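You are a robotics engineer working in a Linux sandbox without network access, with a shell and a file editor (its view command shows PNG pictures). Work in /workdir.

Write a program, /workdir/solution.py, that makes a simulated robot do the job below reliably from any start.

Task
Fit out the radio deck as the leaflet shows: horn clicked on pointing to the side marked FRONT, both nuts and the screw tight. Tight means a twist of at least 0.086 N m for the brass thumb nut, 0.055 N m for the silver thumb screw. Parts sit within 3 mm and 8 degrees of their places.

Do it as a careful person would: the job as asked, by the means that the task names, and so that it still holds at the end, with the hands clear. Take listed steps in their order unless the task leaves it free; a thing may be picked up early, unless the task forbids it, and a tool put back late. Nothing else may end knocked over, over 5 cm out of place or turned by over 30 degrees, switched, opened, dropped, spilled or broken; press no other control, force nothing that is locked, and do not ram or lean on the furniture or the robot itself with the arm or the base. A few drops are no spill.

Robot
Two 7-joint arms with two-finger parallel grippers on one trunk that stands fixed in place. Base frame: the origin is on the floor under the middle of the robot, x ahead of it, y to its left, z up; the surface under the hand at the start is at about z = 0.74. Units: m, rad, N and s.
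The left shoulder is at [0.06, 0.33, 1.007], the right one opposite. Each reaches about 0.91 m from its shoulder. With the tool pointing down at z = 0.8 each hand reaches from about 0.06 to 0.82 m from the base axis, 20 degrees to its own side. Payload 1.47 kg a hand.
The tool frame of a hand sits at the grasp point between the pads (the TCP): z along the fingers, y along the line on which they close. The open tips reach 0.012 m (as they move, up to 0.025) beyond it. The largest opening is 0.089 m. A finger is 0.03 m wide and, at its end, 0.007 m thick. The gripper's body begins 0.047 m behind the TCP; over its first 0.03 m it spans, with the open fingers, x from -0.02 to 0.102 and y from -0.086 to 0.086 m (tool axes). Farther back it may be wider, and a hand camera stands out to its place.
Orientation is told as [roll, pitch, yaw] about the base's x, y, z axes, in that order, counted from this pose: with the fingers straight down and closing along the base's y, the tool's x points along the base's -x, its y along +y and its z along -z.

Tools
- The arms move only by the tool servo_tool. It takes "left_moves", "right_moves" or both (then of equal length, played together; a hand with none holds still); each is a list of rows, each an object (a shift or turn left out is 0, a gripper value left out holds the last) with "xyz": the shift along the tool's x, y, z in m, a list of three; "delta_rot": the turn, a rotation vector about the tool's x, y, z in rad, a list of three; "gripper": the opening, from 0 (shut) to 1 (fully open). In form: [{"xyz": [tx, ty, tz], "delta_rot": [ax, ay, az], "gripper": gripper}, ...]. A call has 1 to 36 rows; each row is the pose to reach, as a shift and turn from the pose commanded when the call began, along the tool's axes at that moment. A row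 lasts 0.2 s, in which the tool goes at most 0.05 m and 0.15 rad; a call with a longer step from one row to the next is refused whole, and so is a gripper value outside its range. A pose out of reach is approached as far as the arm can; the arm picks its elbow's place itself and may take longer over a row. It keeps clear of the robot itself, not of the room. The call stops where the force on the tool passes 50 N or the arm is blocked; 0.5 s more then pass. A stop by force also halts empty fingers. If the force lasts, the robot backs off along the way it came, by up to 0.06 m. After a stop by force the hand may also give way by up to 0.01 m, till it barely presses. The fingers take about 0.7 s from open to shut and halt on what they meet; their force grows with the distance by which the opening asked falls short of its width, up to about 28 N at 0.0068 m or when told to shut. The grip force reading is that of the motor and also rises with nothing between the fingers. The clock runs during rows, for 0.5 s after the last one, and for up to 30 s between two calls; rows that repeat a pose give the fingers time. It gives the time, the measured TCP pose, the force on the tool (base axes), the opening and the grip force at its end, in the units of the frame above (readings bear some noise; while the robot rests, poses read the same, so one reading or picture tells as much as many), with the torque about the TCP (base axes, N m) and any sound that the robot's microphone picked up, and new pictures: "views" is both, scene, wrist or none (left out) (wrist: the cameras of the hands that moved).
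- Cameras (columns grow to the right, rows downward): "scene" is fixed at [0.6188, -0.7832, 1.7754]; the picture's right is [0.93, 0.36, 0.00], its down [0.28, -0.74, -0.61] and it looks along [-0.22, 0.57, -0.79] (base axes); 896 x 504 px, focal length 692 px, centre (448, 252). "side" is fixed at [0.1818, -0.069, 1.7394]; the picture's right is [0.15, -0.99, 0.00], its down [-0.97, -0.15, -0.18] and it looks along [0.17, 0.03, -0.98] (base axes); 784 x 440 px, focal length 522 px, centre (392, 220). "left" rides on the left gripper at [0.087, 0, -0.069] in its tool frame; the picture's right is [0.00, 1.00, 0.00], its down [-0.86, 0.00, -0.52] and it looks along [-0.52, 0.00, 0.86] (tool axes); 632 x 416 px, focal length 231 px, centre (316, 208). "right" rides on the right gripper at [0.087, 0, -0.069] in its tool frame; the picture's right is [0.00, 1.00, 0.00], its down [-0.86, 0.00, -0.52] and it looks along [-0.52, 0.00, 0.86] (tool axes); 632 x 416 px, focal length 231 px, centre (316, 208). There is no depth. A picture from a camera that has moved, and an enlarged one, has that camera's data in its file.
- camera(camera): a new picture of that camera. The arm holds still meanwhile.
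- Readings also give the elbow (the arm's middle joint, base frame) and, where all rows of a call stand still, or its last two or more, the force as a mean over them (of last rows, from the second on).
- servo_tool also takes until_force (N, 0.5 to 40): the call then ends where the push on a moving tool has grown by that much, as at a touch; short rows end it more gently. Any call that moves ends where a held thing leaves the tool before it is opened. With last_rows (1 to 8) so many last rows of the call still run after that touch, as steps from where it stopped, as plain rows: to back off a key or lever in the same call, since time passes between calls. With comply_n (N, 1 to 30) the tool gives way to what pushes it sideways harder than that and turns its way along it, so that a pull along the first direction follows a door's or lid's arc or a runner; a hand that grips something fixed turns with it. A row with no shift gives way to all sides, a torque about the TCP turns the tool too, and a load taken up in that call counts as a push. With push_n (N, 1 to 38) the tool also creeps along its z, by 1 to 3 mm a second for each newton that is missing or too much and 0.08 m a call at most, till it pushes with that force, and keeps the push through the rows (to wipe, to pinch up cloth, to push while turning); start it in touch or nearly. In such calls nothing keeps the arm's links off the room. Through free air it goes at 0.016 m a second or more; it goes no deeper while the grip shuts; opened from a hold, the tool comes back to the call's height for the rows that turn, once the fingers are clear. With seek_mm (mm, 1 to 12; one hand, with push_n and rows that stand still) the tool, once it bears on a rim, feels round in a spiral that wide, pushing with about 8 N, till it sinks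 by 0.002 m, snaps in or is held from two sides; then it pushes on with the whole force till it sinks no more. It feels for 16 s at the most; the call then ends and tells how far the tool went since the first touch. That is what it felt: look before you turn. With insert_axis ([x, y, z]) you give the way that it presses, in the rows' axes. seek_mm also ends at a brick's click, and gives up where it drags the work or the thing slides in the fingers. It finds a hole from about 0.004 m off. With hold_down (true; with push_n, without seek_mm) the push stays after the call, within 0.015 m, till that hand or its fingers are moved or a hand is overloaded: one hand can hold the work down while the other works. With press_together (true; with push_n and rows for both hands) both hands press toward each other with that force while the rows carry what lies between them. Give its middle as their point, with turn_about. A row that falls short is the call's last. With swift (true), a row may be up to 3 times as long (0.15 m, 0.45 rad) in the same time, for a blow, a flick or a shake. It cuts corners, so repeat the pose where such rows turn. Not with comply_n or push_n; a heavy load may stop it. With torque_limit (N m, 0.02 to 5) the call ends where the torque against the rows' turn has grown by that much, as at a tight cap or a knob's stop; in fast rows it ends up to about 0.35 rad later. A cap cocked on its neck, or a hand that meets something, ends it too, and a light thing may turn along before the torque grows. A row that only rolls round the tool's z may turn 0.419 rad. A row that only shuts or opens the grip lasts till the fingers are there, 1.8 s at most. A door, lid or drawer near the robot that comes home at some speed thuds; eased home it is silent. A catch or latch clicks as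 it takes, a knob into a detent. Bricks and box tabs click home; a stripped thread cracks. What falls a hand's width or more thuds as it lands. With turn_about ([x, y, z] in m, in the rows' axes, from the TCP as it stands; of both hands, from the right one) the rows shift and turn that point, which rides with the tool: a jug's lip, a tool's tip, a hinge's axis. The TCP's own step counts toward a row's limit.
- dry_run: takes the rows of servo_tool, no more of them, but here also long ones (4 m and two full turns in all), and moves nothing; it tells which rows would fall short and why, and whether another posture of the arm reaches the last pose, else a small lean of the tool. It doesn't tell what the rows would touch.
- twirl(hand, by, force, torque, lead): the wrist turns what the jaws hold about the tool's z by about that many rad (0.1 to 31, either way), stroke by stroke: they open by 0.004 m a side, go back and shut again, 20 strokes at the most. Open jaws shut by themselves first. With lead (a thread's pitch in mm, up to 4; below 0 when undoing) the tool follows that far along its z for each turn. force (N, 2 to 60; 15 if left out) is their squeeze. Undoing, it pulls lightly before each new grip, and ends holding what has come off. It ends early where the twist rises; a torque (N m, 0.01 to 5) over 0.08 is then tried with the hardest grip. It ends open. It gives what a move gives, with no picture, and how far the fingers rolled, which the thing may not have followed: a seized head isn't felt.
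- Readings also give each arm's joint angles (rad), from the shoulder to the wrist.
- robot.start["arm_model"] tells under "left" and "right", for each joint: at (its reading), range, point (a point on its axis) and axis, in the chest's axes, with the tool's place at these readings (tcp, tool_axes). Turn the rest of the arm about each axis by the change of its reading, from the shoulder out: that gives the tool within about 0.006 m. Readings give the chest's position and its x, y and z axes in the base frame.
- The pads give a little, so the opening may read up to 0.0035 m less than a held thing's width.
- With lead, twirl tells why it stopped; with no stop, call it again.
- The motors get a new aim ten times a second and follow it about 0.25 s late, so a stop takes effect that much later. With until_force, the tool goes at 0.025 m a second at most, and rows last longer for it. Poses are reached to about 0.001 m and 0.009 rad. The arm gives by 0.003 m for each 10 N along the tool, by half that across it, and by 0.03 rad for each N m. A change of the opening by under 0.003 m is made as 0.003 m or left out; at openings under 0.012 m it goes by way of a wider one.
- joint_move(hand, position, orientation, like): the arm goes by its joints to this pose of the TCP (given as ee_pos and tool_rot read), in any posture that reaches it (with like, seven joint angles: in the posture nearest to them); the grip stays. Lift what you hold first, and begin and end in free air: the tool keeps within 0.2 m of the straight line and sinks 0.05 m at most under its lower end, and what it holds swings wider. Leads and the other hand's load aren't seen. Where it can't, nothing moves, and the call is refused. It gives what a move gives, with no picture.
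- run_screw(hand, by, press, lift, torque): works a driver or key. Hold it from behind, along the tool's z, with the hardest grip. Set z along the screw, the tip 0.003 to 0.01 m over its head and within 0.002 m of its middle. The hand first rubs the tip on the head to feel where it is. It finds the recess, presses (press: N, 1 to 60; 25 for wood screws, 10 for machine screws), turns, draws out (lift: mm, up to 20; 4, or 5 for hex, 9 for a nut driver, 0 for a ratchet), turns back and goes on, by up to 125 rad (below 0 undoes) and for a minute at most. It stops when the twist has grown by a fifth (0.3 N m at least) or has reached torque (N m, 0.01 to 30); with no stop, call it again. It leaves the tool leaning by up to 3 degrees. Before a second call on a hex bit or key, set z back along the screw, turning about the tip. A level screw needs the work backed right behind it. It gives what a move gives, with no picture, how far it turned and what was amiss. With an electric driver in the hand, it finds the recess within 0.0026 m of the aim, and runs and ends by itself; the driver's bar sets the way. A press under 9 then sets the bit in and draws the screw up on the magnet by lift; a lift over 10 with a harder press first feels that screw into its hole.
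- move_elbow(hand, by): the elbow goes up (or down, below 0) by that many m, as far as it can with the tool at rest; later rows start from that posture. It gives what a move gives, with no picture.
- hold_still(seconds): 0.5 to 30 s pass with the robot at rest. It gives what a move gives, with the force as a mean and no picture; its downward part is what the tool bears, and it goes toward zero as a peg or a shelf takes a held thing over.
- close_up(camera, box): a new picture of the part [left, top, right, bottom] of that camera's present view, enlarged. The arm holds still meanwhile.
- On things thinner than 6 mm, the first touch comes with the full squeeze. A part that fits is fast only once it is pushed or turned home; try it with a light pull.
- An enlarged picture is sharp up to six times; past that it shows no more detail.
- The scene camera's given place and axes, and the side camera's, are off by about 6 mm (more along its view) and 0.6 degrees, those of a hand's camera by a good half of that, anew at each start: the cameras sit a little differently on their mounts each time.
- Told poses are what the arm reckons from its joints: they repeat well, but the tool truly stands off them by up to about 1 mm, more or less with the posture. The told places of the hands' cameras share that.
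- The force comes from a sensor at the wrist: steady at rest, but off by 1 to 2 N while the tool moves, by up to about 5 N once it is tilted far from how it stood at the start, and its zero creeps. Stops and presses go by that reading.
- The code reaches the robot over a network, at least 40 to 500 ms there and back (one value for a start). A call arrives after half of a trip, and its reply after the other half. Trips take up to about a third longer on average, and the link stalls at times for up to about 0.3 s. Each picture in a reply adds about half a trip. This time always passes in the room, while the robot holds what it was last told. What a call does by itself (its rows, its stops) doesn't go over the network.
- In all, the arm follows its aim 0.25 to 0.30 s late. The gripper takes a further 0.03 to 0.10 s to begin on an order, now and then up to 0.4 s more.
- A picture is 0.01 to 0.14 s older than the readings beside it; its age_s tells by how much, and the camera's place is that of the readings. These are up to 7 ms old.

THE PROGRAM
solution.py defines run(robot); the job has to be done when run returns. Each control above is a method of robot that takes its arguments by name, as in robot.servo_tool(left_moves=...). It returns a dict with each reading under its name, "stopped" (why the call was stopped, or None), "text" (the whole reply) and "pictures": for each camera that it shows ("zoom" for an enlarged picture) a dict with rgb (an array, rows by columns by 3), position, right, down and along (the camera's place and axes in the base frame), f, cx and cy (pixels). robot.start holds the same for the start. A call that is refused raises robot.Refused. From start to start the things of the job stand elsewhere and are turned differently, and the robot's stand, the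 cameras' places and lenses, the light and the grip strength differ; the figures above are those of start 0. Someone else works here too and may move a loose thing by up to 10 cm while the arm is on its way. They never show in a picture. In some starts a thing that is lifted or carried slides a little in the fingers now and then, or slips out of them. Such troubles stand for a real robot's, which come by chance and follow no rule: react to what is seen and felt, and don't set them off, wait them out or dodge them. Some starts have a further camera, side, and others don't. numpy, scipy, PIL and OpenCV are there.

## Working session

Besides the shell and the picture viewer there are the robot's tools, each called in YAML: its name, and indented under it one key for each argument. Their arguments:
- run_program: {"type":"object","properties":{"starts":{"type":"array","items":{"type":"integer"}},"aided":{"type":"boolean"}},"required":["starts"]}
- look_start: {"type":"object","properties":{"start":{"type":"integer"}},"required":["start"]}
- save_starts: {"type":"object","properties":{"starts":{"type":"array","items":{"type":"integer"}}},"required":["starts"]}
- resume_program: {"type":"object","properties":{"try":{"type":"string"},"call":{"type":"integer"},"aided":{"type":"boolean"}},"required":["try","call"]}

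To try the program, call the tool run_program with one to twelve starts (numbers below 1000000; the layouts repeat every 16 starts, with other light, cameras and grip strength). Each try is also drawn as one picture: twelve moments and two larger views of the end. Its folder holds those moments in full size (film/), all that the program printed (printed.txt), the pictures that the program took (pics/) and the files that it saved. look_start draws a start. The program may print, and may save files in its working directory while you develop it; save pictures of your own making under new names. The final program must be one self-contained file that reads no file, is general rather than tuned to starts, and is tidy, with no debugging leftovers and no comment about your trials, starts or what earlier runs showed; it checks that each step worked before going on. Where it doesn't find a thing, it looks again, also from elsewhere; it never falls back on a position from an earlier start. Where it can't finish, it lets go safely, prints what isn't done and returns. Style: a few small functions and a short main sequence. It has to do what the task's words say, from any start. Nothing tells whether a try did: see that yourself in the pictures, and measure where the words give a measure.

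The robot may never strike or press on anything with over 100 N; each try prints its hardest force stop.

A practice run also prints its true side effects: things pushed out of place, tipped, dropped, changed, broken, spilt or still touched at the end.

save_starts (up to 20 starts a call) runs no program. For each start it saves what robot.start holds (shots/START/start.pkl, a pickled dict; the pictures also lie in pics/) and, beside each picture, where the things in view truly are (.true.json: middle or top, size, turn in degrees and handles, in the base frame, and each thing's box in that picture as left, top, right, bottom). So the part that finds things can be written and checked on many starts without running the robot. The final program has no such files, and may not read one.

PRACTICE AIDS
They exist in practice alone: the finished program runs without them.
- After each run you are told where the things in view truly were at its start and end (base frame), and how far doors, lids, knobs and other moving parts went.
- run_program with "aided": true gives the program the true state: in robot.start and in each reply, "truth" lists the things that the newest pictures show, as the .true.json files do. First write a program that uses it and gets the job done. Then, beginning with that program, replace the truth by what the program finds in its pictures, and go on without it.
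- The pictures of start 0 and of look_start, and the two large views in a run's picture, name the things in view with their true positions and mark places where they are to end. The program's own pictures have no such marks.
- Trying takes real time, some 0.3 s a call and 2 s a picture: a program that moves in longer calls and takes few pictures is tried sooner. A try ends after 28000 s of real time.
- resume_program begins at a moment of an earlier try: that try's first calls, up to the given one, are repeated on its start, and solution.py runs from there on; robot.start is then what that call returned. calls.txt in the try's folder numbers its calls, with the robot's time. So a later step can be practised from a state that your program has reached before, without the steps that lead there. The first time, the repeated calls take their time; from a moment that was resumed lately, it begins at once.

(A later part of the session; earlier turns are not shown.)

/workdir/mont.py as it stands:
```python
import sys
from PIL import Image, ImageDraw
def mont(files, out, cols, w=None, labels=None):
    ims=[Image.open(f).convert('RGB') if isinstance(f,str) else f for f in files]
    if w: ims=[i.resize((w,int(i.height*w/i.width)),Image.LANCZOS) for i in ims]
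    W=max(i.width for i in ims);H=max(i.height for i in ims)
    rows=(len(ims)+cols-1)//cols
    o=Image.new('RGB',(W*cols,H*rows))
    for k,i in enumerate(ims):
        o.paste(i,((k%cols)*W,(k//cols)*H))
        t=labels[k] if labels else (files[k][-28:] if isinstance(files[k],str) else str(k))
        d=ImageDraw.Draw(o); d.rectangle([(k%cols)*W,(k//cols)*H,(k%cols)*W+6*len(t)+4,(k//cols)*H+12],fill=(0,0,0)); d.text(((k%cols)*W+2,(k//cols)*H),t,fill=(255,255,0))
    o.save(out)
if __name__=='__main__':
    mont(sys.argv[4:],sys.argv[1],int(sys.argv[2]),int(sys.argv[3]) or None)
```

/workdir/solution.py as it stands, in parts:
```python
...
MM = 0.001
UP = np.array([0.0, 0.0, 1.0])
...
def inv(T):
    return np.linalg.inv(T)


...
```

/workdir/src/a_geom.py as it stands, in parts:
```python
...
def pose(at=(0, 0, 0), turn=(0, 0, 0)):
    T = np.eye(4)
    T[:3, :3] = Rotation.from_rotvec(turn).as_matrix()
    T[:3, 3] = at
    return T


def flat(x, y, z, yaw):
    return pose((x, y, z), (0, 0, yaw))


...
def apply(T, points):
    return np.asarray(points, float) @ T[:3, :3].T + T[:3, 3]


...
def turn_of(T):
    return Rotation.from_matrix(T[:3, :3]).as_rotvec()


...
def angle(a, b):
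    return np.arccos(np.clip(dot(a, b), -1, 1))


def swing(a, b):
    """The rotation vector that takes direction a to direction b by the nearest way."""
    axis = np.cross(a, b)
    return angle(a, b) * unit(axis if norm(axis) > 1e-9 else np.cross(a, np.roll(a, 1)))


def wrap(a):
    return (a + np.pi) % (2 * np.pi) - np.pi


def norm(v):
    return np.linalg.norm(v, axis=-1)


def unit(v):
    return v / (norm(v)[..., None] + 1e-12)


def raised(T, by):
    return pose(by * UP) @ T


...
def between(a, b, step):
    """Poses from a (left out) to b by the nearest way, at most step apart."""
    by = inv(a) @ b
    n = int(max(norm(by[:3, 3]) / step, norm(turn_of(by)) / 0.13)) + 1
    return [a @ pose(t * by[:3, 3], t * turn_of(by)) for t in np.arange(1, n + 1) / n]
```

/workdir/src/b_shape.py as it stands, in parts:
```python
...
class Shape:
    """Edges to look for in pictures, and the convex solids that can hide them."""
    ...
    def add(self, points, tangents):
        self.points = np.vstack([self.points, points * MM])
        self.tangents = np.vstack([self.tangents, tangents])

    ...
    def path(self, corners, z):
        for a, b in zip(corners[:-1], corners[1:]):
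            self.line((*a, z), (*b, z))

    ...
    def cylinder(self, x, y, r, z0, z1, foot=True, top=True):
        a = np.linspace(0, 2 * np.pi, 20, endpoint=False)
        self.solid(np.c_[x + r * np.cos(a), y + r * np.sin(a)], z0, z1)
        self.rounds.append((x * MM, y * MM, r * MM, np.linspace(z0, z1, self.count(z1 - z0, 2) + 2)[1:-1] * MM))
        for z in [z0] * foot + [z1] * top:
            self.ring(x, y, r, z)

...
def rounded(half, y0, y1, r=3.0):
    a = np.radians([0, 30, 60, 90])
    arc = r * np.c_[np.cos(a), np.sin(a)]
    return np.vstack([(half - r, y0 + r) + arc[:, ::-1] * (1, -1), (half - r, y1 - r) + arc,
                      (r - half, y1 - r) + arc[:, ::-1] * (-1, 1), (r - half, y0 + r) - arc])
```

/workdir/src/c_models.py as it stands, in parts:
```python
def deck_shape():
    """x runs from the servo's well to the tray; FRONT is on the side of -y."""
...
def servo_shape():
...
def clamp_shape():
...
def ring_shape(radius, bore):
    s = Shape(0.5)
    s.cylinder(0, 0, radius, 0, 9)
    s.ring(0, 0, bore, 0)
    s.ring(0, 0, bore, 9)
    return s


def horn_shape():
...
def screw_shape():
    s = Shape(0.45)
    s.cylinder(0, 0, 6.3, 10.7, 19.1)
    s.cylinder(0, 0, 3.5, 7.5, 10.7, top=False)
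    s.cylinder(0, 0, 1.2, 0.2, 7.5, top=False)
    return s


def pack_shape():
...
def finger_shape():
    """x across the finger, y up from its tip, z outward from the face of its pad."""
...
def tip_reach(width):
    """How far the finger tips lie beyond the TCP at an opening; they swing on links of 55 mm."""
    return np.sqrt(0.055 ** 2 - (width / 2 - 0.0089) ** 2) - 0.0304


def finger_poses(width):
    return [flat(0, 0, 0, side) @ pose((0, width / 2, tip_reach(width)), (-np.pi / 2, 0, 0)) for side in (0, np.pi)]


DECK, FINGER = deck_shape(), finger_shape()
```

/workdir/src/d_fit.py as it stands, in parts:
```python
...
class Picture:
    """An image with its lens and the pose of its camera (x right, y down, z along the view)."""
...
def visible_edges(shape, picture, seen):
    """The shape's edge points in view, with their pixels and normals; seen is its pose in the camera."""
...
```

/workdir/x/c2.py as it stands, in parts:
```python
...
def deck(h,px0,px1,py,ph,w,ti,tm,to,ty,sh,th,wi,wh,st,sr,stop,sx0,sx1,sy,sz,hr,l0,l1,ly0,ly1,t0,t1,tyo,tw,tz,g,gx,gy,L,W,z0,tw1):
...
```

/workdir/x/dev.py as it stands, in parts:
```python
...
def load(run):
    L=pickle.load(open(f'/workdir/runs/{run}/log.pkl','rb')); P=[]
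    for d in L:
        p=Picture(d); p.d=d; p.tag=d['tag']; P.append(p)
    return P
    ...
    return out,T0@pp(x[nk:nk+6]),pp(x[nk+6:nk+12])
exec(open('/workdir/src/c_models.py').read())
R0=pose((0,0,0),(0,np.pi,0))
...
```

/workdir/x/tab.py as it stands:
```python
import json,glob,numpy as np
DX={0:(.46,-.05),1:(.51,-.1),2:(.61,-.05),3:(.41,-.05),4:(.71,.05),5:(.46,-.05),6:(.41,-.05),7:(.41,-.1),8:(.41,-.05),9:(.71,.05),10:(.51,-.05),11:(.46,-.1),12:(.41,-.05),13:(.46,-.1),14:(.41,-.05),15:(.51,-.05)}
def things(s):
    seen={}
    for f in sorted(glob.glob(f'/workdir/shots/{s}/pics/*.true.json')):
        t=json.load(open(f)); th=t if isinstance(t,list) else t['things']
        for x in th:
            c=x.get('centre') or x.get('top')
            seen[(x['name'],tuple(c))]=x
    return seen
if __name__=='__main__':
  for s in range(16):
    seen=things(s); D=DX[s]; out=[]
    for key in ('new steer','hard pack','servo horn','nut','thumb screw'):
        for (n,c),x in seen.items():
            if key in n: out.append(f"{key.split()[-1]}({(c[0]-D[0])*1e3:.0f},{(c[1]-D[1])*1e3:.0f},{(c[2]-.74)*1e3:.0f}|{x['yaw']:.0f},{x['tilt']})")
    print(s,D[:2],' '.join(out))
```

```bash
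cd /workdir && cat > src/e_hand.py <<'E'


# ---------------------------------------------------------------- one arm with its gripper and camera

FULL_OPENING = 0.0887
DOWN = pose(turn=(0, np.pi, 0))
UPPER_ARM, FOREARM, WRIST_OFFSET, WRIST_TO_TCP = 0.2977, 0.3511, 0.076, 0.247


class Trouble(Exception):
    """A step did not work; the message says what was seen or felt."""


class Hand:
    """Its poses are in the world, which is the deck's frame once the deck is found; base is the robot's pose there."""

    def __init__(self, robot, side):
        self.robot, self.side, self.reply = robot, side, robot.start
        self.sign = 1 if side == "left" else -1
        self.base, self.fix = np.eye(4), np.eye(4)
        self.root = np.add(robot.start["chest position"], robot.start["arm_model"][side]["point"][0])
        self.tool = self.read_pose()
        picture = Picture(robot.start["pictures"][side])
        self.lens = picture.f, picture.centre, picture.size
        self.mount = inv(self.tool) @ picture.told
        self.parked, self.opening = False, FULL_OPENING

    def read(self, name):
        return np.array(self.reply[f"{self.side}_{name}"], float)

    def read_pose(self):
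        turn = Rotation.from_euler("xyz", self.read("tool_rot")).as_rotvec()
        return self.base @ pose(self.read("ee_pos"), turn) @ DOWN

    @property
    def width(self):
        return float(self.read("grip_width"))

    @property
    def shoulder(self):
        return apply(self.base, self.root)

    def anchor(self, deck):
        """Moves the world's origin to where this hand's camera saw the deck."""
        self.base, self.tool = inv(deck) @ self.base, inv(deck) @ self.tool

    def posture(self, at, axis):
        """With the elbow up: the span from shoulder to wrist, the wrist's bend, and where its roll is zero."""
        top = at - WRIST_TO_TCP * axis - self.shoulder
        forearm = unit(top)
        for _ in range(4):
            zero = unit(forearm - dot(forearm, axis)[..., None] * axis)
            wrist = top - WRIST_OFFSET * zero
            span, out = norm(wrist), unit(wrist)
            cosine = (FOREARM ** 2 + span ** 2 - UPPER_ARM ** 2) / (2 * FOREARM * span)
            droop = 0.22 + np.arccos(np.clip(cosine, -1, 1))[..., None]
            forearm = np.cos(droop) * out - np.sin(droop) * unit(UP - out[..., 2:] * out)
        return span, angle(forearm, axis), zero

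    def roll(self, T):
        zero = self.posture(T[..., :3, 3], T[..., :3, 2])[2]
        return np.arctan2(dot(T[..., :3, 1], zero), dot(T[..., :3, 0], zero))

    def rolled(self, at, axis, roll):
        """The tool pose at a place, pointing along axis, with the last joint at about that angle."""
        zero = self.posture(at, axis)[2]
        x = np.cos(roll) * zero - np.sin(roll) * np.cross(axis, zero)
        T = pose(at)
        T[:3, :3] = np.c_[x, np.cross(axis, x), axis]
        return T

    def present_roll(self):
        joint = self.sign * self.read("joint angles")[6]
        return joint + wrap(self.roll(self.tool) - joint)

    def strain(self, T):
        """How awkward tool poses are for this arm; infinite where they are out of reach."""
        span, bend, _ = self.posture(T[..., :3, 3], T[..., :3, 2])
        roll = abs(self.roll(T))
        across = -self.sign * apply(inv(self.base), T[..., :3, 3] - WRIST_TO_TCP * T[..., :3, 2])[..., 1]
        beyond = np.maximum(0, [40 * (span - 0.615), 10 * (0.32 - span), 2 * (roll - 2.3), 2 * (0.8 - bend),
                                2 * (bend - 2.0), 5 * (across - 0.05)]).sum(0)
        within = (0.25 < span) & (span < 0.641) & (0.5 < bend) & (bend < 2.5) & (roll < 2.8) & (across < 0.25)
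        return np.where(within, 0.5 * span + 0.02 * roll + beyond, np.inf)

    def call(self, control, **arguments):
        """Any control other than rows that moves this arm."""
        self.reply = getattr(self.robot, control)(hand=self.side, **arguments)
        self.tool = self.read_pose()
        return self.reply

    def follow(self, poses, opening=None, **options):
        """Goes through tool poses, one to a row. Tells whether it got through without a stop."""
        for first in range(0, len(poses), 36):
            steps = [inv(self.tool) @ T for T in poses[first:first + 36]]
            rows = [{"xyz": T[:3, 3].tolist(), "delta_rot": turn_of(T).tolist()} for T in steps]
            if opening is not None:
                self.opening = min(opening, FULL_OPENING)
                rows[0]["gripper"] = float(self.opening / FULL_OPENING)
            self.reply = self.robot.servo_tool(**{f"{self.side}_moves": rows}, **options)
            aim, told = self.tool @ steps[-1], self.read_pose()
            there = norm(aim[:3, 3] - told[:3, 3]) < 3 * MM and norm(turn_of(inv(aim) @ told)) < 0.03
            self.tool = aim if there and not self.reply["stopped"] and "push_n" not in options else told
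            if self.reply["stopped"]:
                return False
        return True

    def leg(self, goal):
        """Poses from here to goal, straight on and with the last joint kept within its range."""
        a, first, last = self.tool, self.present_roll(), self.roll(goal)
        shift, lean = goal[:3, 3] - a[:3, 3], goal[:3, 2] - a[:3, 2]
        n = int(max(norm(shift) / 0.02, abs(last - first) / 0.09, norm(lean) / 0.05)) + 1
        return [self.rolled(a[:3, 3] + t * shift, unit(a[:3, 2] + t * lean), first + t * (last - first))
                for t in np.arange(n + 1) / n]

    def straight(self, goal, step=0.02, **options):
        return self.follow(between(self.tool, goal, step), **options)

    def grip(self, opening):
        self.follow([self.tool] * 3, opening=opening)

    def picture(self, point=None, radius=None):
        """The camera's whole view, or a close-up of a ball round a point. It also tells the tool's exact pose."""
        if point is None:
            data = self.robot.camera(camera=self.side)["pictures"][self.side]
        else:
            f, centre, size = self.lens
            local = apply(inv(self.tool @ self.mount @ self.fix), point)
            depth = max(local[2], 0.03)
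            half = size / 2 * np.clip(2 * f * radius * norm(local) / depth ** 2 / size[1], 1 / 6, 1)
            middle = np.clip(f * local[:2] / depth + centre, half, size - half)
            box = np.r_[middle - half, middle + half].round().astype(int).tolist()
            data = self.robot.close_up(camera=self.side, box=box)["pictures"]["zoom"]
        picture = Picture(data, self.base)
        self.tool = picture.told @ inv(self.mount)
        picture.camera = picture.told @ self.fix
        picture.screens = [(FINGER, self.tool @ T, 0.8 * MM) for T in finger_poses(self.width)]
        return picture
E
python - <<'E'
s=open('/workdir/src/c_models.py').read()
s=s.replace('''DECK, FINGER = deck_shape(), finger_shape()''','''def board_shape():
    """The board under the deck, with the rests of the clamp and the horn, and the screw's holder."""
    s = Shape(5.0)
    s.box(-301, 301, -111, 111, -10, 0)
    s.box(-246.5, -240.5, 22.5, 68.5, 0, 8)
    s.box(-192, -186, 22.5, 68.5, 0, 8)
    s.box(-141, -129, 36.5, 42.5, 0, 2.5)
    s.cylinder(140, -50, 6.04, 0, 9)
    return s


DECK, BOARD, FINGER = deck_shape(), board_shape(), finger_shape()''')
open('/workdir/src/c_models.py','w').write(s)
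E
cat > src/f_plan.py <<'E'


# ---------------------------------------------------------------- the parts, and how to take them where they belong

TABLE = -10 * MM
LEANS = np.radians([0, 15, 35, 55, 75, 90, 105, 125, 145, 165, 180, -165, -145, -125, -105, -90, -75, -55, -35, -15])
PAD_SPOTS = np.array([(0, 7), (0, 5), (0, 3.2), (9, 5), (-9, 5), (9, 3.2), (-9, 3.2), (7.5, 2.2), (-7.5, 2.2)]) * MM
YAWS = np.radians(np.arange(0, 360, 15))
ROOM_TO_TAKE, ROOM_TO_LEAVE = 10 * MM, 4.5 * MM


def grasps_of(pinches):
    """Tool poses in a part's frame, with their widths and how loosely they hold.

    A pinch is the yaw of the line on which the fingers close (None: the part's z), the width and the point taken.
    """
    poses, widths, costs = [], [], []
    for yaw, width, point in pinches:
        frame = pose(np.array(point) * MM, (np.pi / 2, 0, 0) if yaw is None else (0, 0, yaw - np.pi / 2))
        for flip in (0, np.pi):
            for lean in LEANS:
                T = frame @ pose(turn=(0, np.pi + lean, 0)) @ flat(0, 0, 0, flip)
                for aside, deep in PAD_SPOTS:
                    poses.append(T @ pose((aside, 0, deep - tip_reach(width * MM))))
                    widths.append(width * MM)
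                    costs.append(60 * (0.007 - deep) + 40 * abs(aside))
    return np.array(poses), np.array(widths), np.array(costs)


class Part:
    """ups are the directions of its own frame that can point up while it lies still, the usual one first."""

    def __init__(self, name, shape, ups, pinches, seats):
        self.name, self.shape, self.seats = name, shape, seats
        self.middle = (shape.points.min(0) + shape.points.max(0)) / 2
        self.radius = norm(shape.points - self.middle).max()
        self.rests = [self.resting(pose(turn=swing(up, UP))) for up in ups]
        self.grasps, self.widths, self.looseness = grasps_of(pinches)
        self.round = len(pinches) > 4
        self.pose, self.fitted = None, False

    def resting(self, T):
        """The pose turned as T, with its middle over the origin and its lowest point at z = 0."""
        return pose((*-apply(T, self.middle)[:2], -apply(T, self.shape.points)[:, 2].min())) @ T

    @property
    def place(self):
        return apply(self.pose, self.middle)


def make_parts():
    def seats(x, z, yaws=(0,)):
        return [flat(x * MM, 0, z * MM, yaw) for yaw in yaws]

    def all_round(width, z):
        return [(yaw, width, (0, 0, z)) for yaw in YAWS[:12]]
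    across = np.pi / 2
    return [
        Part("servo", servo_shape(), [UP, Y, -Y], [(across, 19.7, (0, 0, 30)), (0, 54.7, (0, 0, 24))], seats(-48, 15.7)),
        Part("clamp", clamp_shape(), [UP], [(across, 30, (0, 0, 4.2))], seats(-48, 44.2, (0, np.pi))),
        Part("first nut", ring_shape(7.02, 2.17), [UP, Y], all_round(14.2, 6.3), seats(-13, 49.2, YAWS[:2])),
        Part("second nut", ring_shape(7.02, 2.17), [UP, Y], all_round(14.2, 6.3), seats(-83, 49.2, YAWS[:2])),
        Part("horn", horn_shape(), [UP, -UP, X, -X], [(0, 14.1, (0, 0, 6.2)), (across, 35.9, (0, -10.9, 4.8))],
             seats(-58, 55.3)),
        Part("screw", screw_shape(), [UP, Y, -UP], all_round(12.6, 15), seats(-58, 59.6)),
        Part("pack", pack_shape(), [UP, -UP, Y, -Y, X, -X], [(across, 46.7, (0, 0, 20)), (None, 24.5, (0, 0, 12.2))],
             seats(43.6, 14.3)),
    ]


def lattice(x0, x1, y0, y1, z0, z1, spacing=9.0):
    """Points on the faces of a box (mm)."""
    ticks = [np.linspace(a, b, int((b - a) / spacing) + 2) for a, b in ((x0, x1), (y0, y1), (z0, z1))]
    points = np.stack(np.meshgrid(*ticks), -1).reshape(-1, 3)
    return points[((points == points.min(0)) | (points == points.max(0))).any(1)] * MM


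def finger_points(opening):
    """The outlines of the fingers' plates and spines, in the tool's frame."""
    plate = np.vstack([rounded(15.6, 0, 38), np.c_[np.arange(-10.5, 11, 3), np.zeros(8)],
                       [(x, y) for x in (-15.6, 15.6) for y in range(6, 36, 4)]])
    spine = np.array([(x, y) for x in (-8.2, -2.7, 2.7, 8.2) for y in (6, 14, 25, 40)])
    points = np.vstack([np.c_[outline, np.full(len(outline), z)]
                        for outline, z in ((plate, 0.2), (plate, 3.8), (plate, 7.3), (spine, 11), (spine, 14))]) * MM
    return np.vstack([apply(T, points) for T in finger_poses(opening)])


def body_points(opening):
    """The gripper's links, its body and camera, and the wrist, in the tool's frame."""
    links = opening / MM / 2 + 42
    camera = apply(pose((0.087, 0, -0.069), (0, -0.547, 0)), lattice(-13, 13, -14, 14, -26, 1))
    return np.vstack([lattice(-19, 19, -links + 20, links - 20, -30, -22), lattice(-20, 20, -links, links, -80, -47, 13),
                      lattice(-58, 38, -45, 45, -140, -90, 16), lattice(-48, 48, -48, 48, -290, -150, 24), camera])


class Relief:
    """The heights of what stands on the table, on a grid of 1 mm, for a hand to keep clear of."""
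    HALF = np.array([480, 380])

    def __init__(self, parts):
        x, y = np.indices(2 * self.HALF + 1) * MM - self.HALF[:, None, None] * MM
        leaflet, neighbours = np.clip((y - 0.122) * 1.45, 0, 0.28), 0.07 * (x < -0.355)
        self.exact = TABLE + np.maximum(leaflet, neighbours)
        for shape, T in [(BOARD, np.eye(4)), (DECK, np.eye(4))] + [(p.shape, p.pose) for p in parts if p.pose is not None]:
            self.draw(shape, T)
        self.near, self.wide = (ndimage.maximum_filter(self.exact, size) for size in (3, 17))

    def cells(self, points):
        cells = np.clip(np.rint(points[..., :2] / MM).astype(int) + self.HALF, 0, 2 * self.HALF)
        return cells[..., 0], cells[..., 1]

    def draw(self, shape, T):
        i, j = self.cells(apply(T, shape.points))
        i, j = np.mgrid[i.min():i.max() + 1, j.min():j.max() + 1].reshape(2, -1)
        ground = np.c_[(np.c_[i, j] - self.HALF) * MM, np.full(len(i), TABLE)]
        depth = shape.depth(apply(inv(T), ground + UP), apply(inv(T), ground))
        self.exact[i, j] = np.maximum(self.exact[i, j], TABLE + depth)

    def gap(self, heights, poses, points):
        """For each pose, how far the lowest of the points that ride with it is above the heights."""
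        placed = points @ np.swapaxes(poses[..., :3, :3], -1, -2) + poses[..., None, :3, 3]
        return (placed[..., 2] - heights[self.cells(placed)]).min(-1)


def grasp_costs(hands, relief, part, T, room, seated=False):
    """For each hand and grasp, the cost of holding the part that way at pose T; infinite where it can't be done."""
    tools = T @ part.grasps
    lean, skew = angle(tools[:, :3, 2], -UP), abs(tools[:, 2, 1])
    costs = np.array([hand.strain(tools) + hand.strain(raised(tools, 0.04)) for hand in hands]) / 2
    costs += part.looseness + 1.5 * lean ** 2 + 2 * skew
    costs[:, (lean > 1.1) | (skew > 0.45)] = np.inf
    if seated and "nut" in part.name:
        costs[:, (lean > 0.01) | (norm(part.grasps[:, :2, 3]) > 1 * MM)] = np.inf
    for width in np.unique(part.widths):
        some = np.flatnonzero(np.isfinite(costs).any(0) & (part.widths == width))
        fingers = np.vstack([finger_points(width), finger_points(width + room)])
        fits = relief.gap(relief.near, tools[some], fingers) > 0.4 * MM
        body = relief.gap(relief.wide, tools[some], body_points(width + room))
        costs[:, some] += np.where(fits & (body > 6 * MM), 30 * np.maximum(0, 0.025 - body), np.inf)
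    return costs


def free_spots(relief, radius, count=4):
    """Places on the board with room round them, well apart from one another."""
    clear = ndimage.distance_transform_edt(abs(relief.exact) < 0.5 * MM) * MM
    clear = np.minimum(clear, radius + 0.03) - 0.05 * norm(np.indices(clear.shape).T - relief.HALF).T * MM
    spots = []
    for _ in range(count):
        cell = np.array(np.unravel_index(clear.argmax(), clear.shape))
        spots.append((cell - relief.HALF) * MM)
        clear[max(0, cell[0] - 70):cell[0] + 70, max(0, cell[1] - 70):cell[1] + 70] = -1
    return spots


def plan(hands, relief, part):
    """The hand, the grasp and the pose to set the part down in: its seat, or a stop on the way to a better grasp."""
    here = grasp_costs(hands, relief, part, part.pose, ROOM_TO_TAKE)
    goals = list(part.seats)
    ahead = np.array([grasp_costs(hands, relief, part, T, ROOM_TO_LEAVE, seated=True) for T in goals])
    if (here + ahead).min() > 6:
        rests = part.rests[1:] if part.name == "screw" else part.rests
        stops = [flat(*spot, 0, yaw) @ rest for spot in free_spots(relief, part.radius)
                 for rest in rests for yaw in YAWS[::2]]
        stops = [T for T in stops if relief.gap(relief.wide, T, part.shape.points) > -0.5 * MM]
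        costs = np.array([grasp_costs(hands, relief, part, T, ROOM_TO_TAKE) for T in stops])
        best = ahead.min(0)
        for _ in range(2):
            via = costs + (costs + best).min((1, 2))[:, None, None] + 2
            best = np.minimum(best, via.min(0))
        goals, ahead = goals + stops, np.concatenate([ahead, via])
    total = here + ahead
    if not np.isfinite(total.min()):
        raise Trouble("no hand has a clear way to take it")
    goal, hand, grasp = np.unravel_index(total.argmin(), total.shape)
    return hands[hand], grasp, goals[goal], goal < len(part.seats)
E
cat > x/off.py <<'E'
import pickle,sys,glob,time,os
sys.path.insert(0,'/workdir'); sys.path.insert(0,'/workdir/x')
for f in sorted(glob.glob('/workdir/src/*.py')): exec(compile(open(f).read(),f,'exec'))
from mont import mont
from PIL import Image
np.set_printoptions(precision=4,suppress=True,linewidth=200)
def draw(shape,p,T,sc=2,col=(255,0,255),im=None):
    if im is None: im=cv2.resize(p.rgb,None,fx=sc,fy=sc,interpolation=cv2.INTER_CUBIC)
    _,uv,_=visible_edges(shape,p,inv(p.camera)@T)
    for u,v in uv: cv2.circle(im,(int(((u+.5)*sc-.5)*16),int(((v+.5)*sc-.5)*16)),12,col,-1,cv2.LINE_AA,4)
    return im
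class Fake:
    def __init__(s,n): s.start=pickle.load(open(f'/workdir/shots/{n}/start.pkl','rb'))
KEY={'servo':'new steer','clamp':'servo clamp','nut':'thumb nut','horn':'servo horn','screw':'thumb screw','pack':'hard pack'}
def truth_pose(part,x,W):
    """rough pose in the deck frame from a truth entry (tilt direction unknown)"""
    R=flat(0,0,0,np.radians(x['yaw']))
    if x['tilt']>60: R=R@pose(turn=(np.pi/2,0,0))
    T=pose(x['centre'])@R@pose(-part.middle)
    return W@T
E
cat > x/t1.py <<'E'
exec(open('x/off.py').read())
from tab import things,DX
for s in range(16):
    r=Fake(s); H=[Hand(r,k) for k in('left','right')]; D=flat(*DX[s],.75,-np.pi/2)
    for h in H: h.anchor(D)
    t=time.time(); parts=make_parts(); th=list(things(s).values())
    for p in parts:
        x=[x for x in th if KEY[p.name.split()[-1]] in x['name']][0]; th.remove(x); p.pose=truth_pose(p,x,inv(D))
        if x['tilt']<60 and x['tilt']>3: p.pose=raised(p.pose,.004 if p.name!='horn' else .002)
    out=[]
    for p in parts:
        rel=Relief([q for q in parts if q is not p]); o=p.name[:5]+':'
        for k in range(4):
            try: h,g,goal,seat=plan(H,rel,p)
            except Trouble as e: o+='FAIL'; break
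            a,b=p.pose@p.grasps[g],goal@p.grasps[g]
            sp=PAD_SPOTS[g%len(PAD_SPOTS)]*1e3
            o+=f"{h.side[0]}{np.degrees(angle(a[:3,2],-UP)):.0f}/{np.degrees(angle(b[:3,2],-UP)):.0f}({sp[0]:.0f},{sp[1]:.0f})"
            p.pose=goal
            if seat: break
            o+=f">{(p.place[:2]*1e3).round()}>"
        out.append(o)
    print(s,' '.join(out),'%.1fs'%(time.time()-t))
E
python x/t1.py
```

```text
0 servo:r15/15(0,7) clamp:l15/15(0,7) first:FAIL secon:FAIL horn:l0/0(0,5) screw:FAIL pack:r0/0(0,5) 21.0s
1 servo:l15/15(0,7) clamp:l0/0(0,7) first:FAIL secon:FAIL horn:l0/0(0,3) screw:r0/0(0,7) pack:r0/0(0,5) 14.7s
2 servo:l15/15(0,7) clamp:l0/0(0,7) first:FAIL secon:FAIL horn:l0/0(0,5) screw:FAIL pack:r0/0(0,5) 19.0s
3 servo:l0/0(0,7) clamp:l15/15(0,7) first:FAIL secon:FAIL horn:r0/0(0,5) screw:FAIL pack:l0/0(0,5) 23.1s
4 servo:l35/35(0,5)>[-126.  -70.]>l0/0(0,7) clamp:l15/15(0,7) first:FAIL secon:FAIL horn:l15/15(9,5) screw:FAIL pack:r15/15(-9,3) 19.9s
5 servo:l0/0(0,7) clamp:l15/15(0,7) first:FAIL secon:FAIL horn:l0/0(0,5) screw:r15/15(0,5) pack:r15/15(-8,2) 16.4s
6 servo:r15/15(0,7) clamp:l15/15(0,7) first:FAIL secon:FAIL horn:l0/0(0,3) screw:FAIL pack:l0/0(0,5) 22.5s
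7 servo:l0/0(0,7) clamp:l0/0(0,7) first:FAIL secon:FAIL horn:r0/0(0,5) screw:FAIL pack:r15/15(-8,2) 21.6s
8 servo:r0/0(0,7) clamp:l15/15(0,7) first:FAIL secon:FAIL horn:r0/0(0,5) screw:FAIL pack:l0/0(0,5) 22.2s
9 servo:l0/0(0,7) clamp:l15/15(0,7) first:FAIL secon:FAIL horn:l15/15(9,5) screw:l15/15(0,5) pack:r15/15(8,2) 11.3s
10 servo:l15/15(0,7) clamp:l0/0(0,7) first:FAIL secon:FAIL horn:l0/0(0,5) screw:FAIL pack:r0/0(0,5) 20.4s
11 servo:r15/15(0,7) clamp:l0/0(0,7) first:FAIL secon:FAIL horn:r0/0(0,5) screw:FAIL pack:r0/0(0,5) 21.8s
12 servo:l0/0(0,7) clamp:l15/15(0,7) first:FAIL secon:FAIL horn:l0/0(0,5) screw:FAIL pack:r15/15(-8,2) 22.1s
13 servo:r0/0(0,7) clamp:l0/0(0,7) first:FAIL secon:FAIL horn:r0/0(0,5) screw:FAIL pack:r0/0(0,5) 23.0s
14 servo:r0/0(0,7) clamp:l15/15(0,7) first:FAIL secon:FAIL horn:l0/0(0,3) screw:FAIL pack:l0/0(0,5) 23.3s
15 servo:r15/15(0,7) clamp:l0/0(0,7) first:FAIL secon:FAIL horn:l0/0(0,3) screw:FAIL pack:r0/0(0,5) 23.3s
```

```bash
cd /workdir && python - <<'E'
s=open('src/f_plan.py').read()
s=s.replace("seats(-13, 49.2, YAWS[:2])","seats(-13, 55.5)").replace("seats(-83, 49.2, YAWS[:2])","seats(-83, 55.5)")
s=s.replace("costs += part.looseness + 1.5 * lean ** 2 + 2 * skew","costs += part.looseness + 1.5 * lean + 2 * skew + [[0.1 * hand.parked] for hand in hands]")
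s=s.replace("(here + ahead).min() > 6:","(here + ahead).min() > 7:")
open('src/f_plan.py','w').write(s)
E
cat > x/t2.py <<'E'
exec(open('x/off.py').read())
r=Fake(0); H=[Hand(r,k) for k in('left','right')]; D=flat(.46,-.05,.75,-np.pi/2)
for h in H: h.anchor(D)
parts=make_parts()
for p in parts[:5]: p.pose=p.seats[0]
for p in parts[2:4]: p.pose=raised(p.pose,-.0063)
sc=parts[5]; rel=Relief(parts[:5])
lying=flat(.2,0,0,0)@sc.rests[1]; print(lying)
for nm,T,room in(('lying',lying,ROOM_TO_TAKE),('seat',sc.seats[0],ROOM_TO_LEAVE)):
    tools=T@sc.grasps
    for g in range(2*20*9):
        ln=np.degrees(angle(tools[g,:3,2],-UP)); l0=np.degrees(angle((lying@sc.grasps[g])[:3,2],-UP)); l1=np.degrees(angle(sc.grasps[g][:3,2],-UP))
        if l0<60 and l1<60:
            f=np.vstack([finger_points(.0126),finger_points(.0126+room)])
            fg=rel.gap(rel.near,tools[g],f); 
            if fg>-.0015: print(nm,g,round(ln),PAD_SPOTS[g%9]*1e3,'cam up' if tools[g][2,0]>0 else 'cam dn','fing %.1f body %.1f'%(fg*1e3,rel.gap(rel.wide,tools[g],body_points(.0126+room))*1e3),[float(h.strain(tools[g])) for h in H])
E
python x/t2.py
```

```text
[[ 1.      0.      0.      0.2   ]
 [ 0.      0.     -1.      0.0097]
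 [ 0.      1.      0.      0.0063]
 [ 0.      0.      0.      1.    ]]
lying 156 35 [9. 5.] cam up fing -0.3 body 34.6 [1.4302223113320336, inf]
lying 158 35 [9.  3.2] cam up fing 1.1 body 36.1 [1.4267055870079681, inf]
lying 160 35 [7.5 2.2] cam up fing 1.1 body 36.1 [1.425894360289455, inf]
lying 165 55 [9. 5.] cam up fing -0.7 body 22.0 [1.3238507258060277, inf]
lying 167 55 [9.  3.2] cam up fing 0.3 body 23.0 [1.3235434245587392, inf]
lying 169 55 [7.5 2.2] cam up fing -0.4 body 22.4 [1.3234033489537065, inf]
lying 337 35 [-9.  5.] cam dn fing -0.3 body 31.8 [1.42416444238559, inf]
lying 339 35 [-9.   3.2] cam dn fing 1.1 body 33.3 [1.4206507179070644, inf]
lying 341 35 [-7.5  2.2] cam dn fing 1.1 body 33.2 [1.4196881040991018, inf]
lying 346 55 [-9.  5.] cam dn fing -0.7 body -9.8 [1.2993040991788967, inf]
lying 348 55 [-9.   3.2] cam dn fing 0.3 body -8.8 [1.2989844776336275, inf]
lying 350 55 [-7.5  2.2] cam dn fing -0.4 body -9.5 [1.298722478422614, inf]
seat 155 55 [0.  3.2] cam dn fing -0.3 body -21.2 [inf, inf]
seat 157 55 [-9.  5.] cam dn fing 4.8 body -4.7 [inf, inf]
seat 158 55 [9.  3.2] cam dn fing -1.0 body -35.8 [inf, inf]
seat 159 55 [-9.   3.2] cam dn fing 5.8 body -5.1 [inf, inf]
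seat 160 55 [7.5 2.2] cam dn fing 0.8 body -34.0 [inf, inf]
seat 161 55 [-7.5  2.2] cam dn fing 5.2 body -8.7 [inf, inf]
seat 162 35 [0. 7.] cam dn fing 0.1 body 50.8 [0.2983052144278318, 0.3026349598080315]
seat 163 35 [0. 5.] cam dn fing 3.5 body 52.1 [0.29891351615579076, 0.30323637789325675]
seat 164 35 [0.  3.2] cam dn fing 4.9 body 52.1 [0.2994629942646719, 0.30377969278271527]
seat 165 35 [9. 5.] cam dn fing 3.5 body 36.8 [0.3017227484069471, 0.3060177248964924]
seat 166 35 [-9.  5.] cam dn fing 5.2 body 53.2 [0.29614978992232405, 0.3005011531212013]
seat 167 35 [9.  3.2] cam dn fing 4.9 body 36.8 [0.30226747428081574, 0.3065566059922546]
seat 168 35 [-9.   3.2] cam dn fing 6.6 body 54.7 [0.2967041110622728, 0.3010490141096483]
seat 169 35 [7.5 2.2] cam dn fing 6.6 body 38.5 [0.30210080910513915, 0.30639121997657875]
seat 170 35 [-7.5  2.2] cam dn fing 6.6 body 59.0 [0.297469046875116, 0.301805663072156]
seat 335 55 [0.  3.2] cam up fing -0.3 body -21.2 [inf, inf]
seat 336 55 [9. 5.] cam up fing 4.8 body -4.7 [inf, inf]
seat 338 55 [9.  3.2] cam up fing 5.8 body -5.1 [inf, inf]
seat 339 55 [-9.   3.2] cam up fing -1.0 body -35.8 [inf, inf]
seat 340 55 [7.5 2.2] cam up fing 5.2 body -8.7 [inf, inf]
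seat 341 55 [-7.5  2.2] cam up fing 0.8 body -34.0 [inf, inf]
seat 342 35 [0. 7.] cam up fing 0.1 body 50.8 [1.1235568514010172, 1.0798577078018625]
seat 343 35 [0. 5.] cam up fing 3.5 body 52.4 [1.122404612026667, 1.0785510065090722]
seat 344 35 [0.  3.2] cam up fing 4.9 body 58.3 [1.1213591560327856, 1.0773628070713892]
seat 345 35 [9. 5.] cam up fing 5.2 body 53.2 [1.1133690572835795, 1.0699072978062758]
seat 346 35 [-9.  5.] cam up fing 3.5 body 61.0 [1.130760462215991, 1.0864342452801115]
seat 347 35 [9.  3.2] cam up fing 6.6 body 54.7 [1.1123718325017853, 1.0687785283248683]
seat 348 35 [-9.   3.2] cam up fing 4.9 body 62.7 [1.129660184005001, 1.0851769735010661]
seat 349 35 [7.5 2.2] cam up fing 6.6 body 59.0 [1.1133544173523293, 1.0696235812024095]
seat 350 35 [-7.5  2.2] cam up fing 6.6 body 64.2 [1.1277159109106663, 1.0832329580132591]
```

```bash
cd /workdir && python - <<'E'
s=open('src/f_plan.py').read()
a=s.index('class Part:'); b=s.index('def lattice')
s=s[:a]+'''class Part:
    """ups are the directions of its own frame that can point up while it lies still, the usual one first."""

    def __init__(self, name, shape, ups, pinches, seat, yaws=(0,)):
        self.name, self.shape, self.yaws = name, shape, yaws
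        self.seat = pose((seat[0] * MM, 0, seat[1] * MM))
        self.middle = (shape.points.min(0) + shape.points.max(0)) / 2
        self.radius = norm(shape.points - self.middle).max()
        self.rests = [self.resting(pose(turn=swing(up, UP))) for up in ups]
        self.grasps, self.widths, self.looseness = grasps_of(pinches)
        self.round = len(yaws) > 2
        self.pose, self.fitted = None, False

    def resting(self, T):
        """The pose turned as T, with its middle over the origin and its lowest point at z = 0."""
        return pose((*-apply(T, self.middle)[:2], -apply(T, self.shape.points)[:, 2].min())) @ T

    def twins(self, T):
        """The poses that look the same as T. Of a round part on its side, those with x level."""
        if self.round and abs(T[2, 2]) < 0.7:
            return [T @ flat(0, 0, 0, np.arctan2(-T[2, 0], T[2, 1]))]
        return [T @ flat(0, 0, 0, yaw) for yaw in self.yaws]

    @property
    def place(self):
        return apply(self.pose, self.middle)


def make_parts():
    across, nut = np.pi / 2, ring_shape(7.02, 2.17)
    return [
        Part("servo", servo_shape(), [UP, Y, -Y], [(across, 19.7, (0, 0, 30)), (0, 54.7, (0, 0, 24))], (-48, 15.7)),
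        Part("clamp", clamp_shape(), [UP], [(across, 30, (0, 0, 4.2))], (-48, 44.2), (0, np.pi)),
        Part("first nut", nut, [UP, Y], [(0, 14.2, (0, 0, 6.3))], (-13, 55.5), YAWS),
        Part("second nut", nut, [UP, Y], [(0, 14.2, (0, 0, 6.3))], (-83, 55.5), YAWS),
        Part("horn", horn_shape(), [UP, -UP, X, -X], [(0, 14.1, (0, 0, 6.2)), (across, 35.9, (0, -10.9, 4.8))], (-58, 55.3)),
        Part("screw", screw_shape(), [UP, Y, -UP], [(0, 12.6, (0, 0, 15))], (-58, 59.6), YAWS),
        Part("pack", pack_shape(), [UP, -UP, Y, -Y, X, -X], [(across, 46.7, (0, 0, 20)), (None, 24.5, (0, 0, 12.2))], (43.6, 14.3)),
    ]


'''+s[b:]
a=s.index('def plan(')
s=s[:a]+'''def plan(hands, relief, part):
    """The hand, the grasp and the pose to set the part down in: its seat, or a stop on the way to a better grasp."""
    def costs_at(poses, room, seated=False):
        return np.array([grasp_costs(hands, relief, part, T, room, seated) for T in poses])
    twins, seats = part.twins(part.pose), part.twins(part.seat)
    here, ahead, stops = costs_at(twins, ROOM_TO_TAKE), costs_at(seats, ROOM_TO_LEAVE, seated=True), []
    if (here.min(0) + ahead).min() > 6:
        rests = part.rests[1:] if part.name == "screw" else part.rests
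        stops = [flat(*spot, 0, yaw) @ rest for spot in free_spots(relief, part.radius)
                 for rest in rests for yaw in YAWS[::2]]
        stops = [T for T in stops if relief.gap(relief.wide, T, part.shape.points) > -0.5 * MM]
        there, best = costs_at(stops, ROOM_TO_TAKE), ahead.min(0)
        for _ in range(2):
            via = there + (there + best).min((1, 2))[:, None, None] + 1
            best = np.minimum(best, via.min(0))
        ahead = np.concatenate([ahead, via])
    total = here.min(0) + ahead
    if not np.isfinite(total.min()):
        raise Trouble("no hand has a clear way to take it")
    goal, hand, grasp = np.unravel_index(total.argmin(), total.shape)
    part.pose = twins[here[:, hand, grasp].argmin()]
    return hands[hand], grasp, (seats + stops)[goal], goal < len(seats)
'''
s=s.replace("1.5 * lean + 2 * skew","1.5 * lean + 2 * skew")
open('src/f_plan.py','w').write(s)
s=open('x/t1.py').read()
s=s.replace("        out.append(o)","        if 'nut' in p.name: p.pose=raised(p.pose,-.0063)\n        out.append(o)")
s=s.replace("({sp[0]:.0f},{sp[1]:.0f})","({sp[0]:.0f},{sp[1]:.0f}){'u' if b[2,0]>.1 else 'd' if b[2,0]<-.1 else ''}")
s=s.replace("R@pose(turn=(np.pi/2,0,0))","R@pose(turn=(np.pi/2,0,0))")
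open('x/t1.py','w').write(s)
E
python x/t1.py
```

```text
0 servo:l0/0(0,7) clamp:l0/0(0,7) first:r0/0(0,5) secon:r0/0(0,5) horn:l0/0(0,5) screw:r35/55(-8,2)u pack:r0/0(0,5) 2.8s
1 servo:r0/0(0,7) clamp:l0/0(0,7) first:r0/0(0,5) secon:l0/0(0,5) horn:l0/0(0,3) screw:r0/0(0,7) pack:r0/0(0,5) 3.0s
2 servo:l15/15(0,7)d clamp:l0/0(0,7) first:l0/0(0,5) secon:l0/0(0,5) horn:l0/0(0,5) screw:r35/55(8,2)d pack:r0/0(0,5) 2.6s
3 servo:l0/0(0,7) clamp:l0/0(0,7) first:r0/0(0,5) secon:r0/0(0,5) horn:r0/0(0,5) screw:l35/55(8,2)d pack:l0/0(0,5) 2.5s
4 servo:r15/15(-9,5)u>[-126.  -70.]>l0/0(0,7) clamp:l0/0(0,7) first:l0/0(0,5) secon:l0/0(0,5) horn:l15/15(9,5)u screw:r0/0(0,5)>[141.   0.]>r35/55(8,2)d pack:r15/15(-9,3)d 5.3s
5 servo:l0/0(0,7) clamp:l0/0(0,7) first:r0/0(0,5) secon:r0/0(0,5) horn:l0/0(0,5) screw:l0/0(0,7) pack:r15/15(-8,2)d 2.8s
6 servo:l0/0(0,7) clamp:l0/0(0,7) first:r0/0(0,5) secon:r0/0(0,5) horn:l0/0(0,3) screw:r15/15(-8,2)d>[126.  70.]>r35/55(8,2)d pack:l0/0(0,5) 3.7s
7 servo:l0/0(0,7) clamp:l0/0(0,7) first:r0/0(0,5) secon:r0/0(0,5) horn:r0/0(0,5) screw:FAIL pack:r15/15(-8,2)d 3.6s
8 servo:r0/0(0,7) clamp:l0/0(0,7) first:r0/0(0,5) secon:r0/0(0,5) horn:r0/0(0,5) screw:l35/55(8,2)d pack:l0/0(0,5) 2.7s
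9 servo:l0/0(0,7) clamp:l0/0(0,7) first:l0/0(0,5) secon:l0/0(0,5) horn:l15/15(9,5)u screw:l15/15(0,5)u pack:r15/15(8,2)u 3.0s
10 servo:r0/0(0,7) clamp:l0/0(0,7) first:l0/0(0,5) secon:l0/0(0,5) horn:l0/0(0,5) screw:r0/0(9,5)>[126.  70.]>r35/55(8,2)d pack:r0/0(0,5) 3.9s
11 servo:r15/15(0,7)d clamp:l0/0(0,7) first:r0/0(0,5) secon:l0/0(0,5) horn:r0/0(0,5) screw:r35/35(-9,3)d>[126.  70.]>r35/55(8,2)d pack:r0/0(0,5) 3.8s
12 servo:l0/0(0,7) clamp:l0/0(0,7) first:r0/0(0,5) secon:r0/0(0,5) horn:l0/0(0,5) screw:r35/55(-8,2)u pack:r15/15(-8,2)d 2.5s
13 servo:r0/0(0,7) clamp:l0/0(0,7) first:r0/0(0,5) secon:r0/0(0,5) horn:r0/0(0,5) screw:l35/55(8,2)d pack:r0/0(0,5) 2.6s
14 servo:r0/0(0,7) clamp:l0/0(0,7) first:r0/0(0,5) secon:r0/0(0,5) horn:l0/0(0,3) screw:FAIL pack:l0/0(0,5) 3.5s
15 servo:l0/0(0,7) clamp:l0/0(0,7) first:l0/0(0,3) secon:l0/0(0,5) horn:l0/0(0,3) screw:FAIL pack:r0/0(0,5) 3.5s
```

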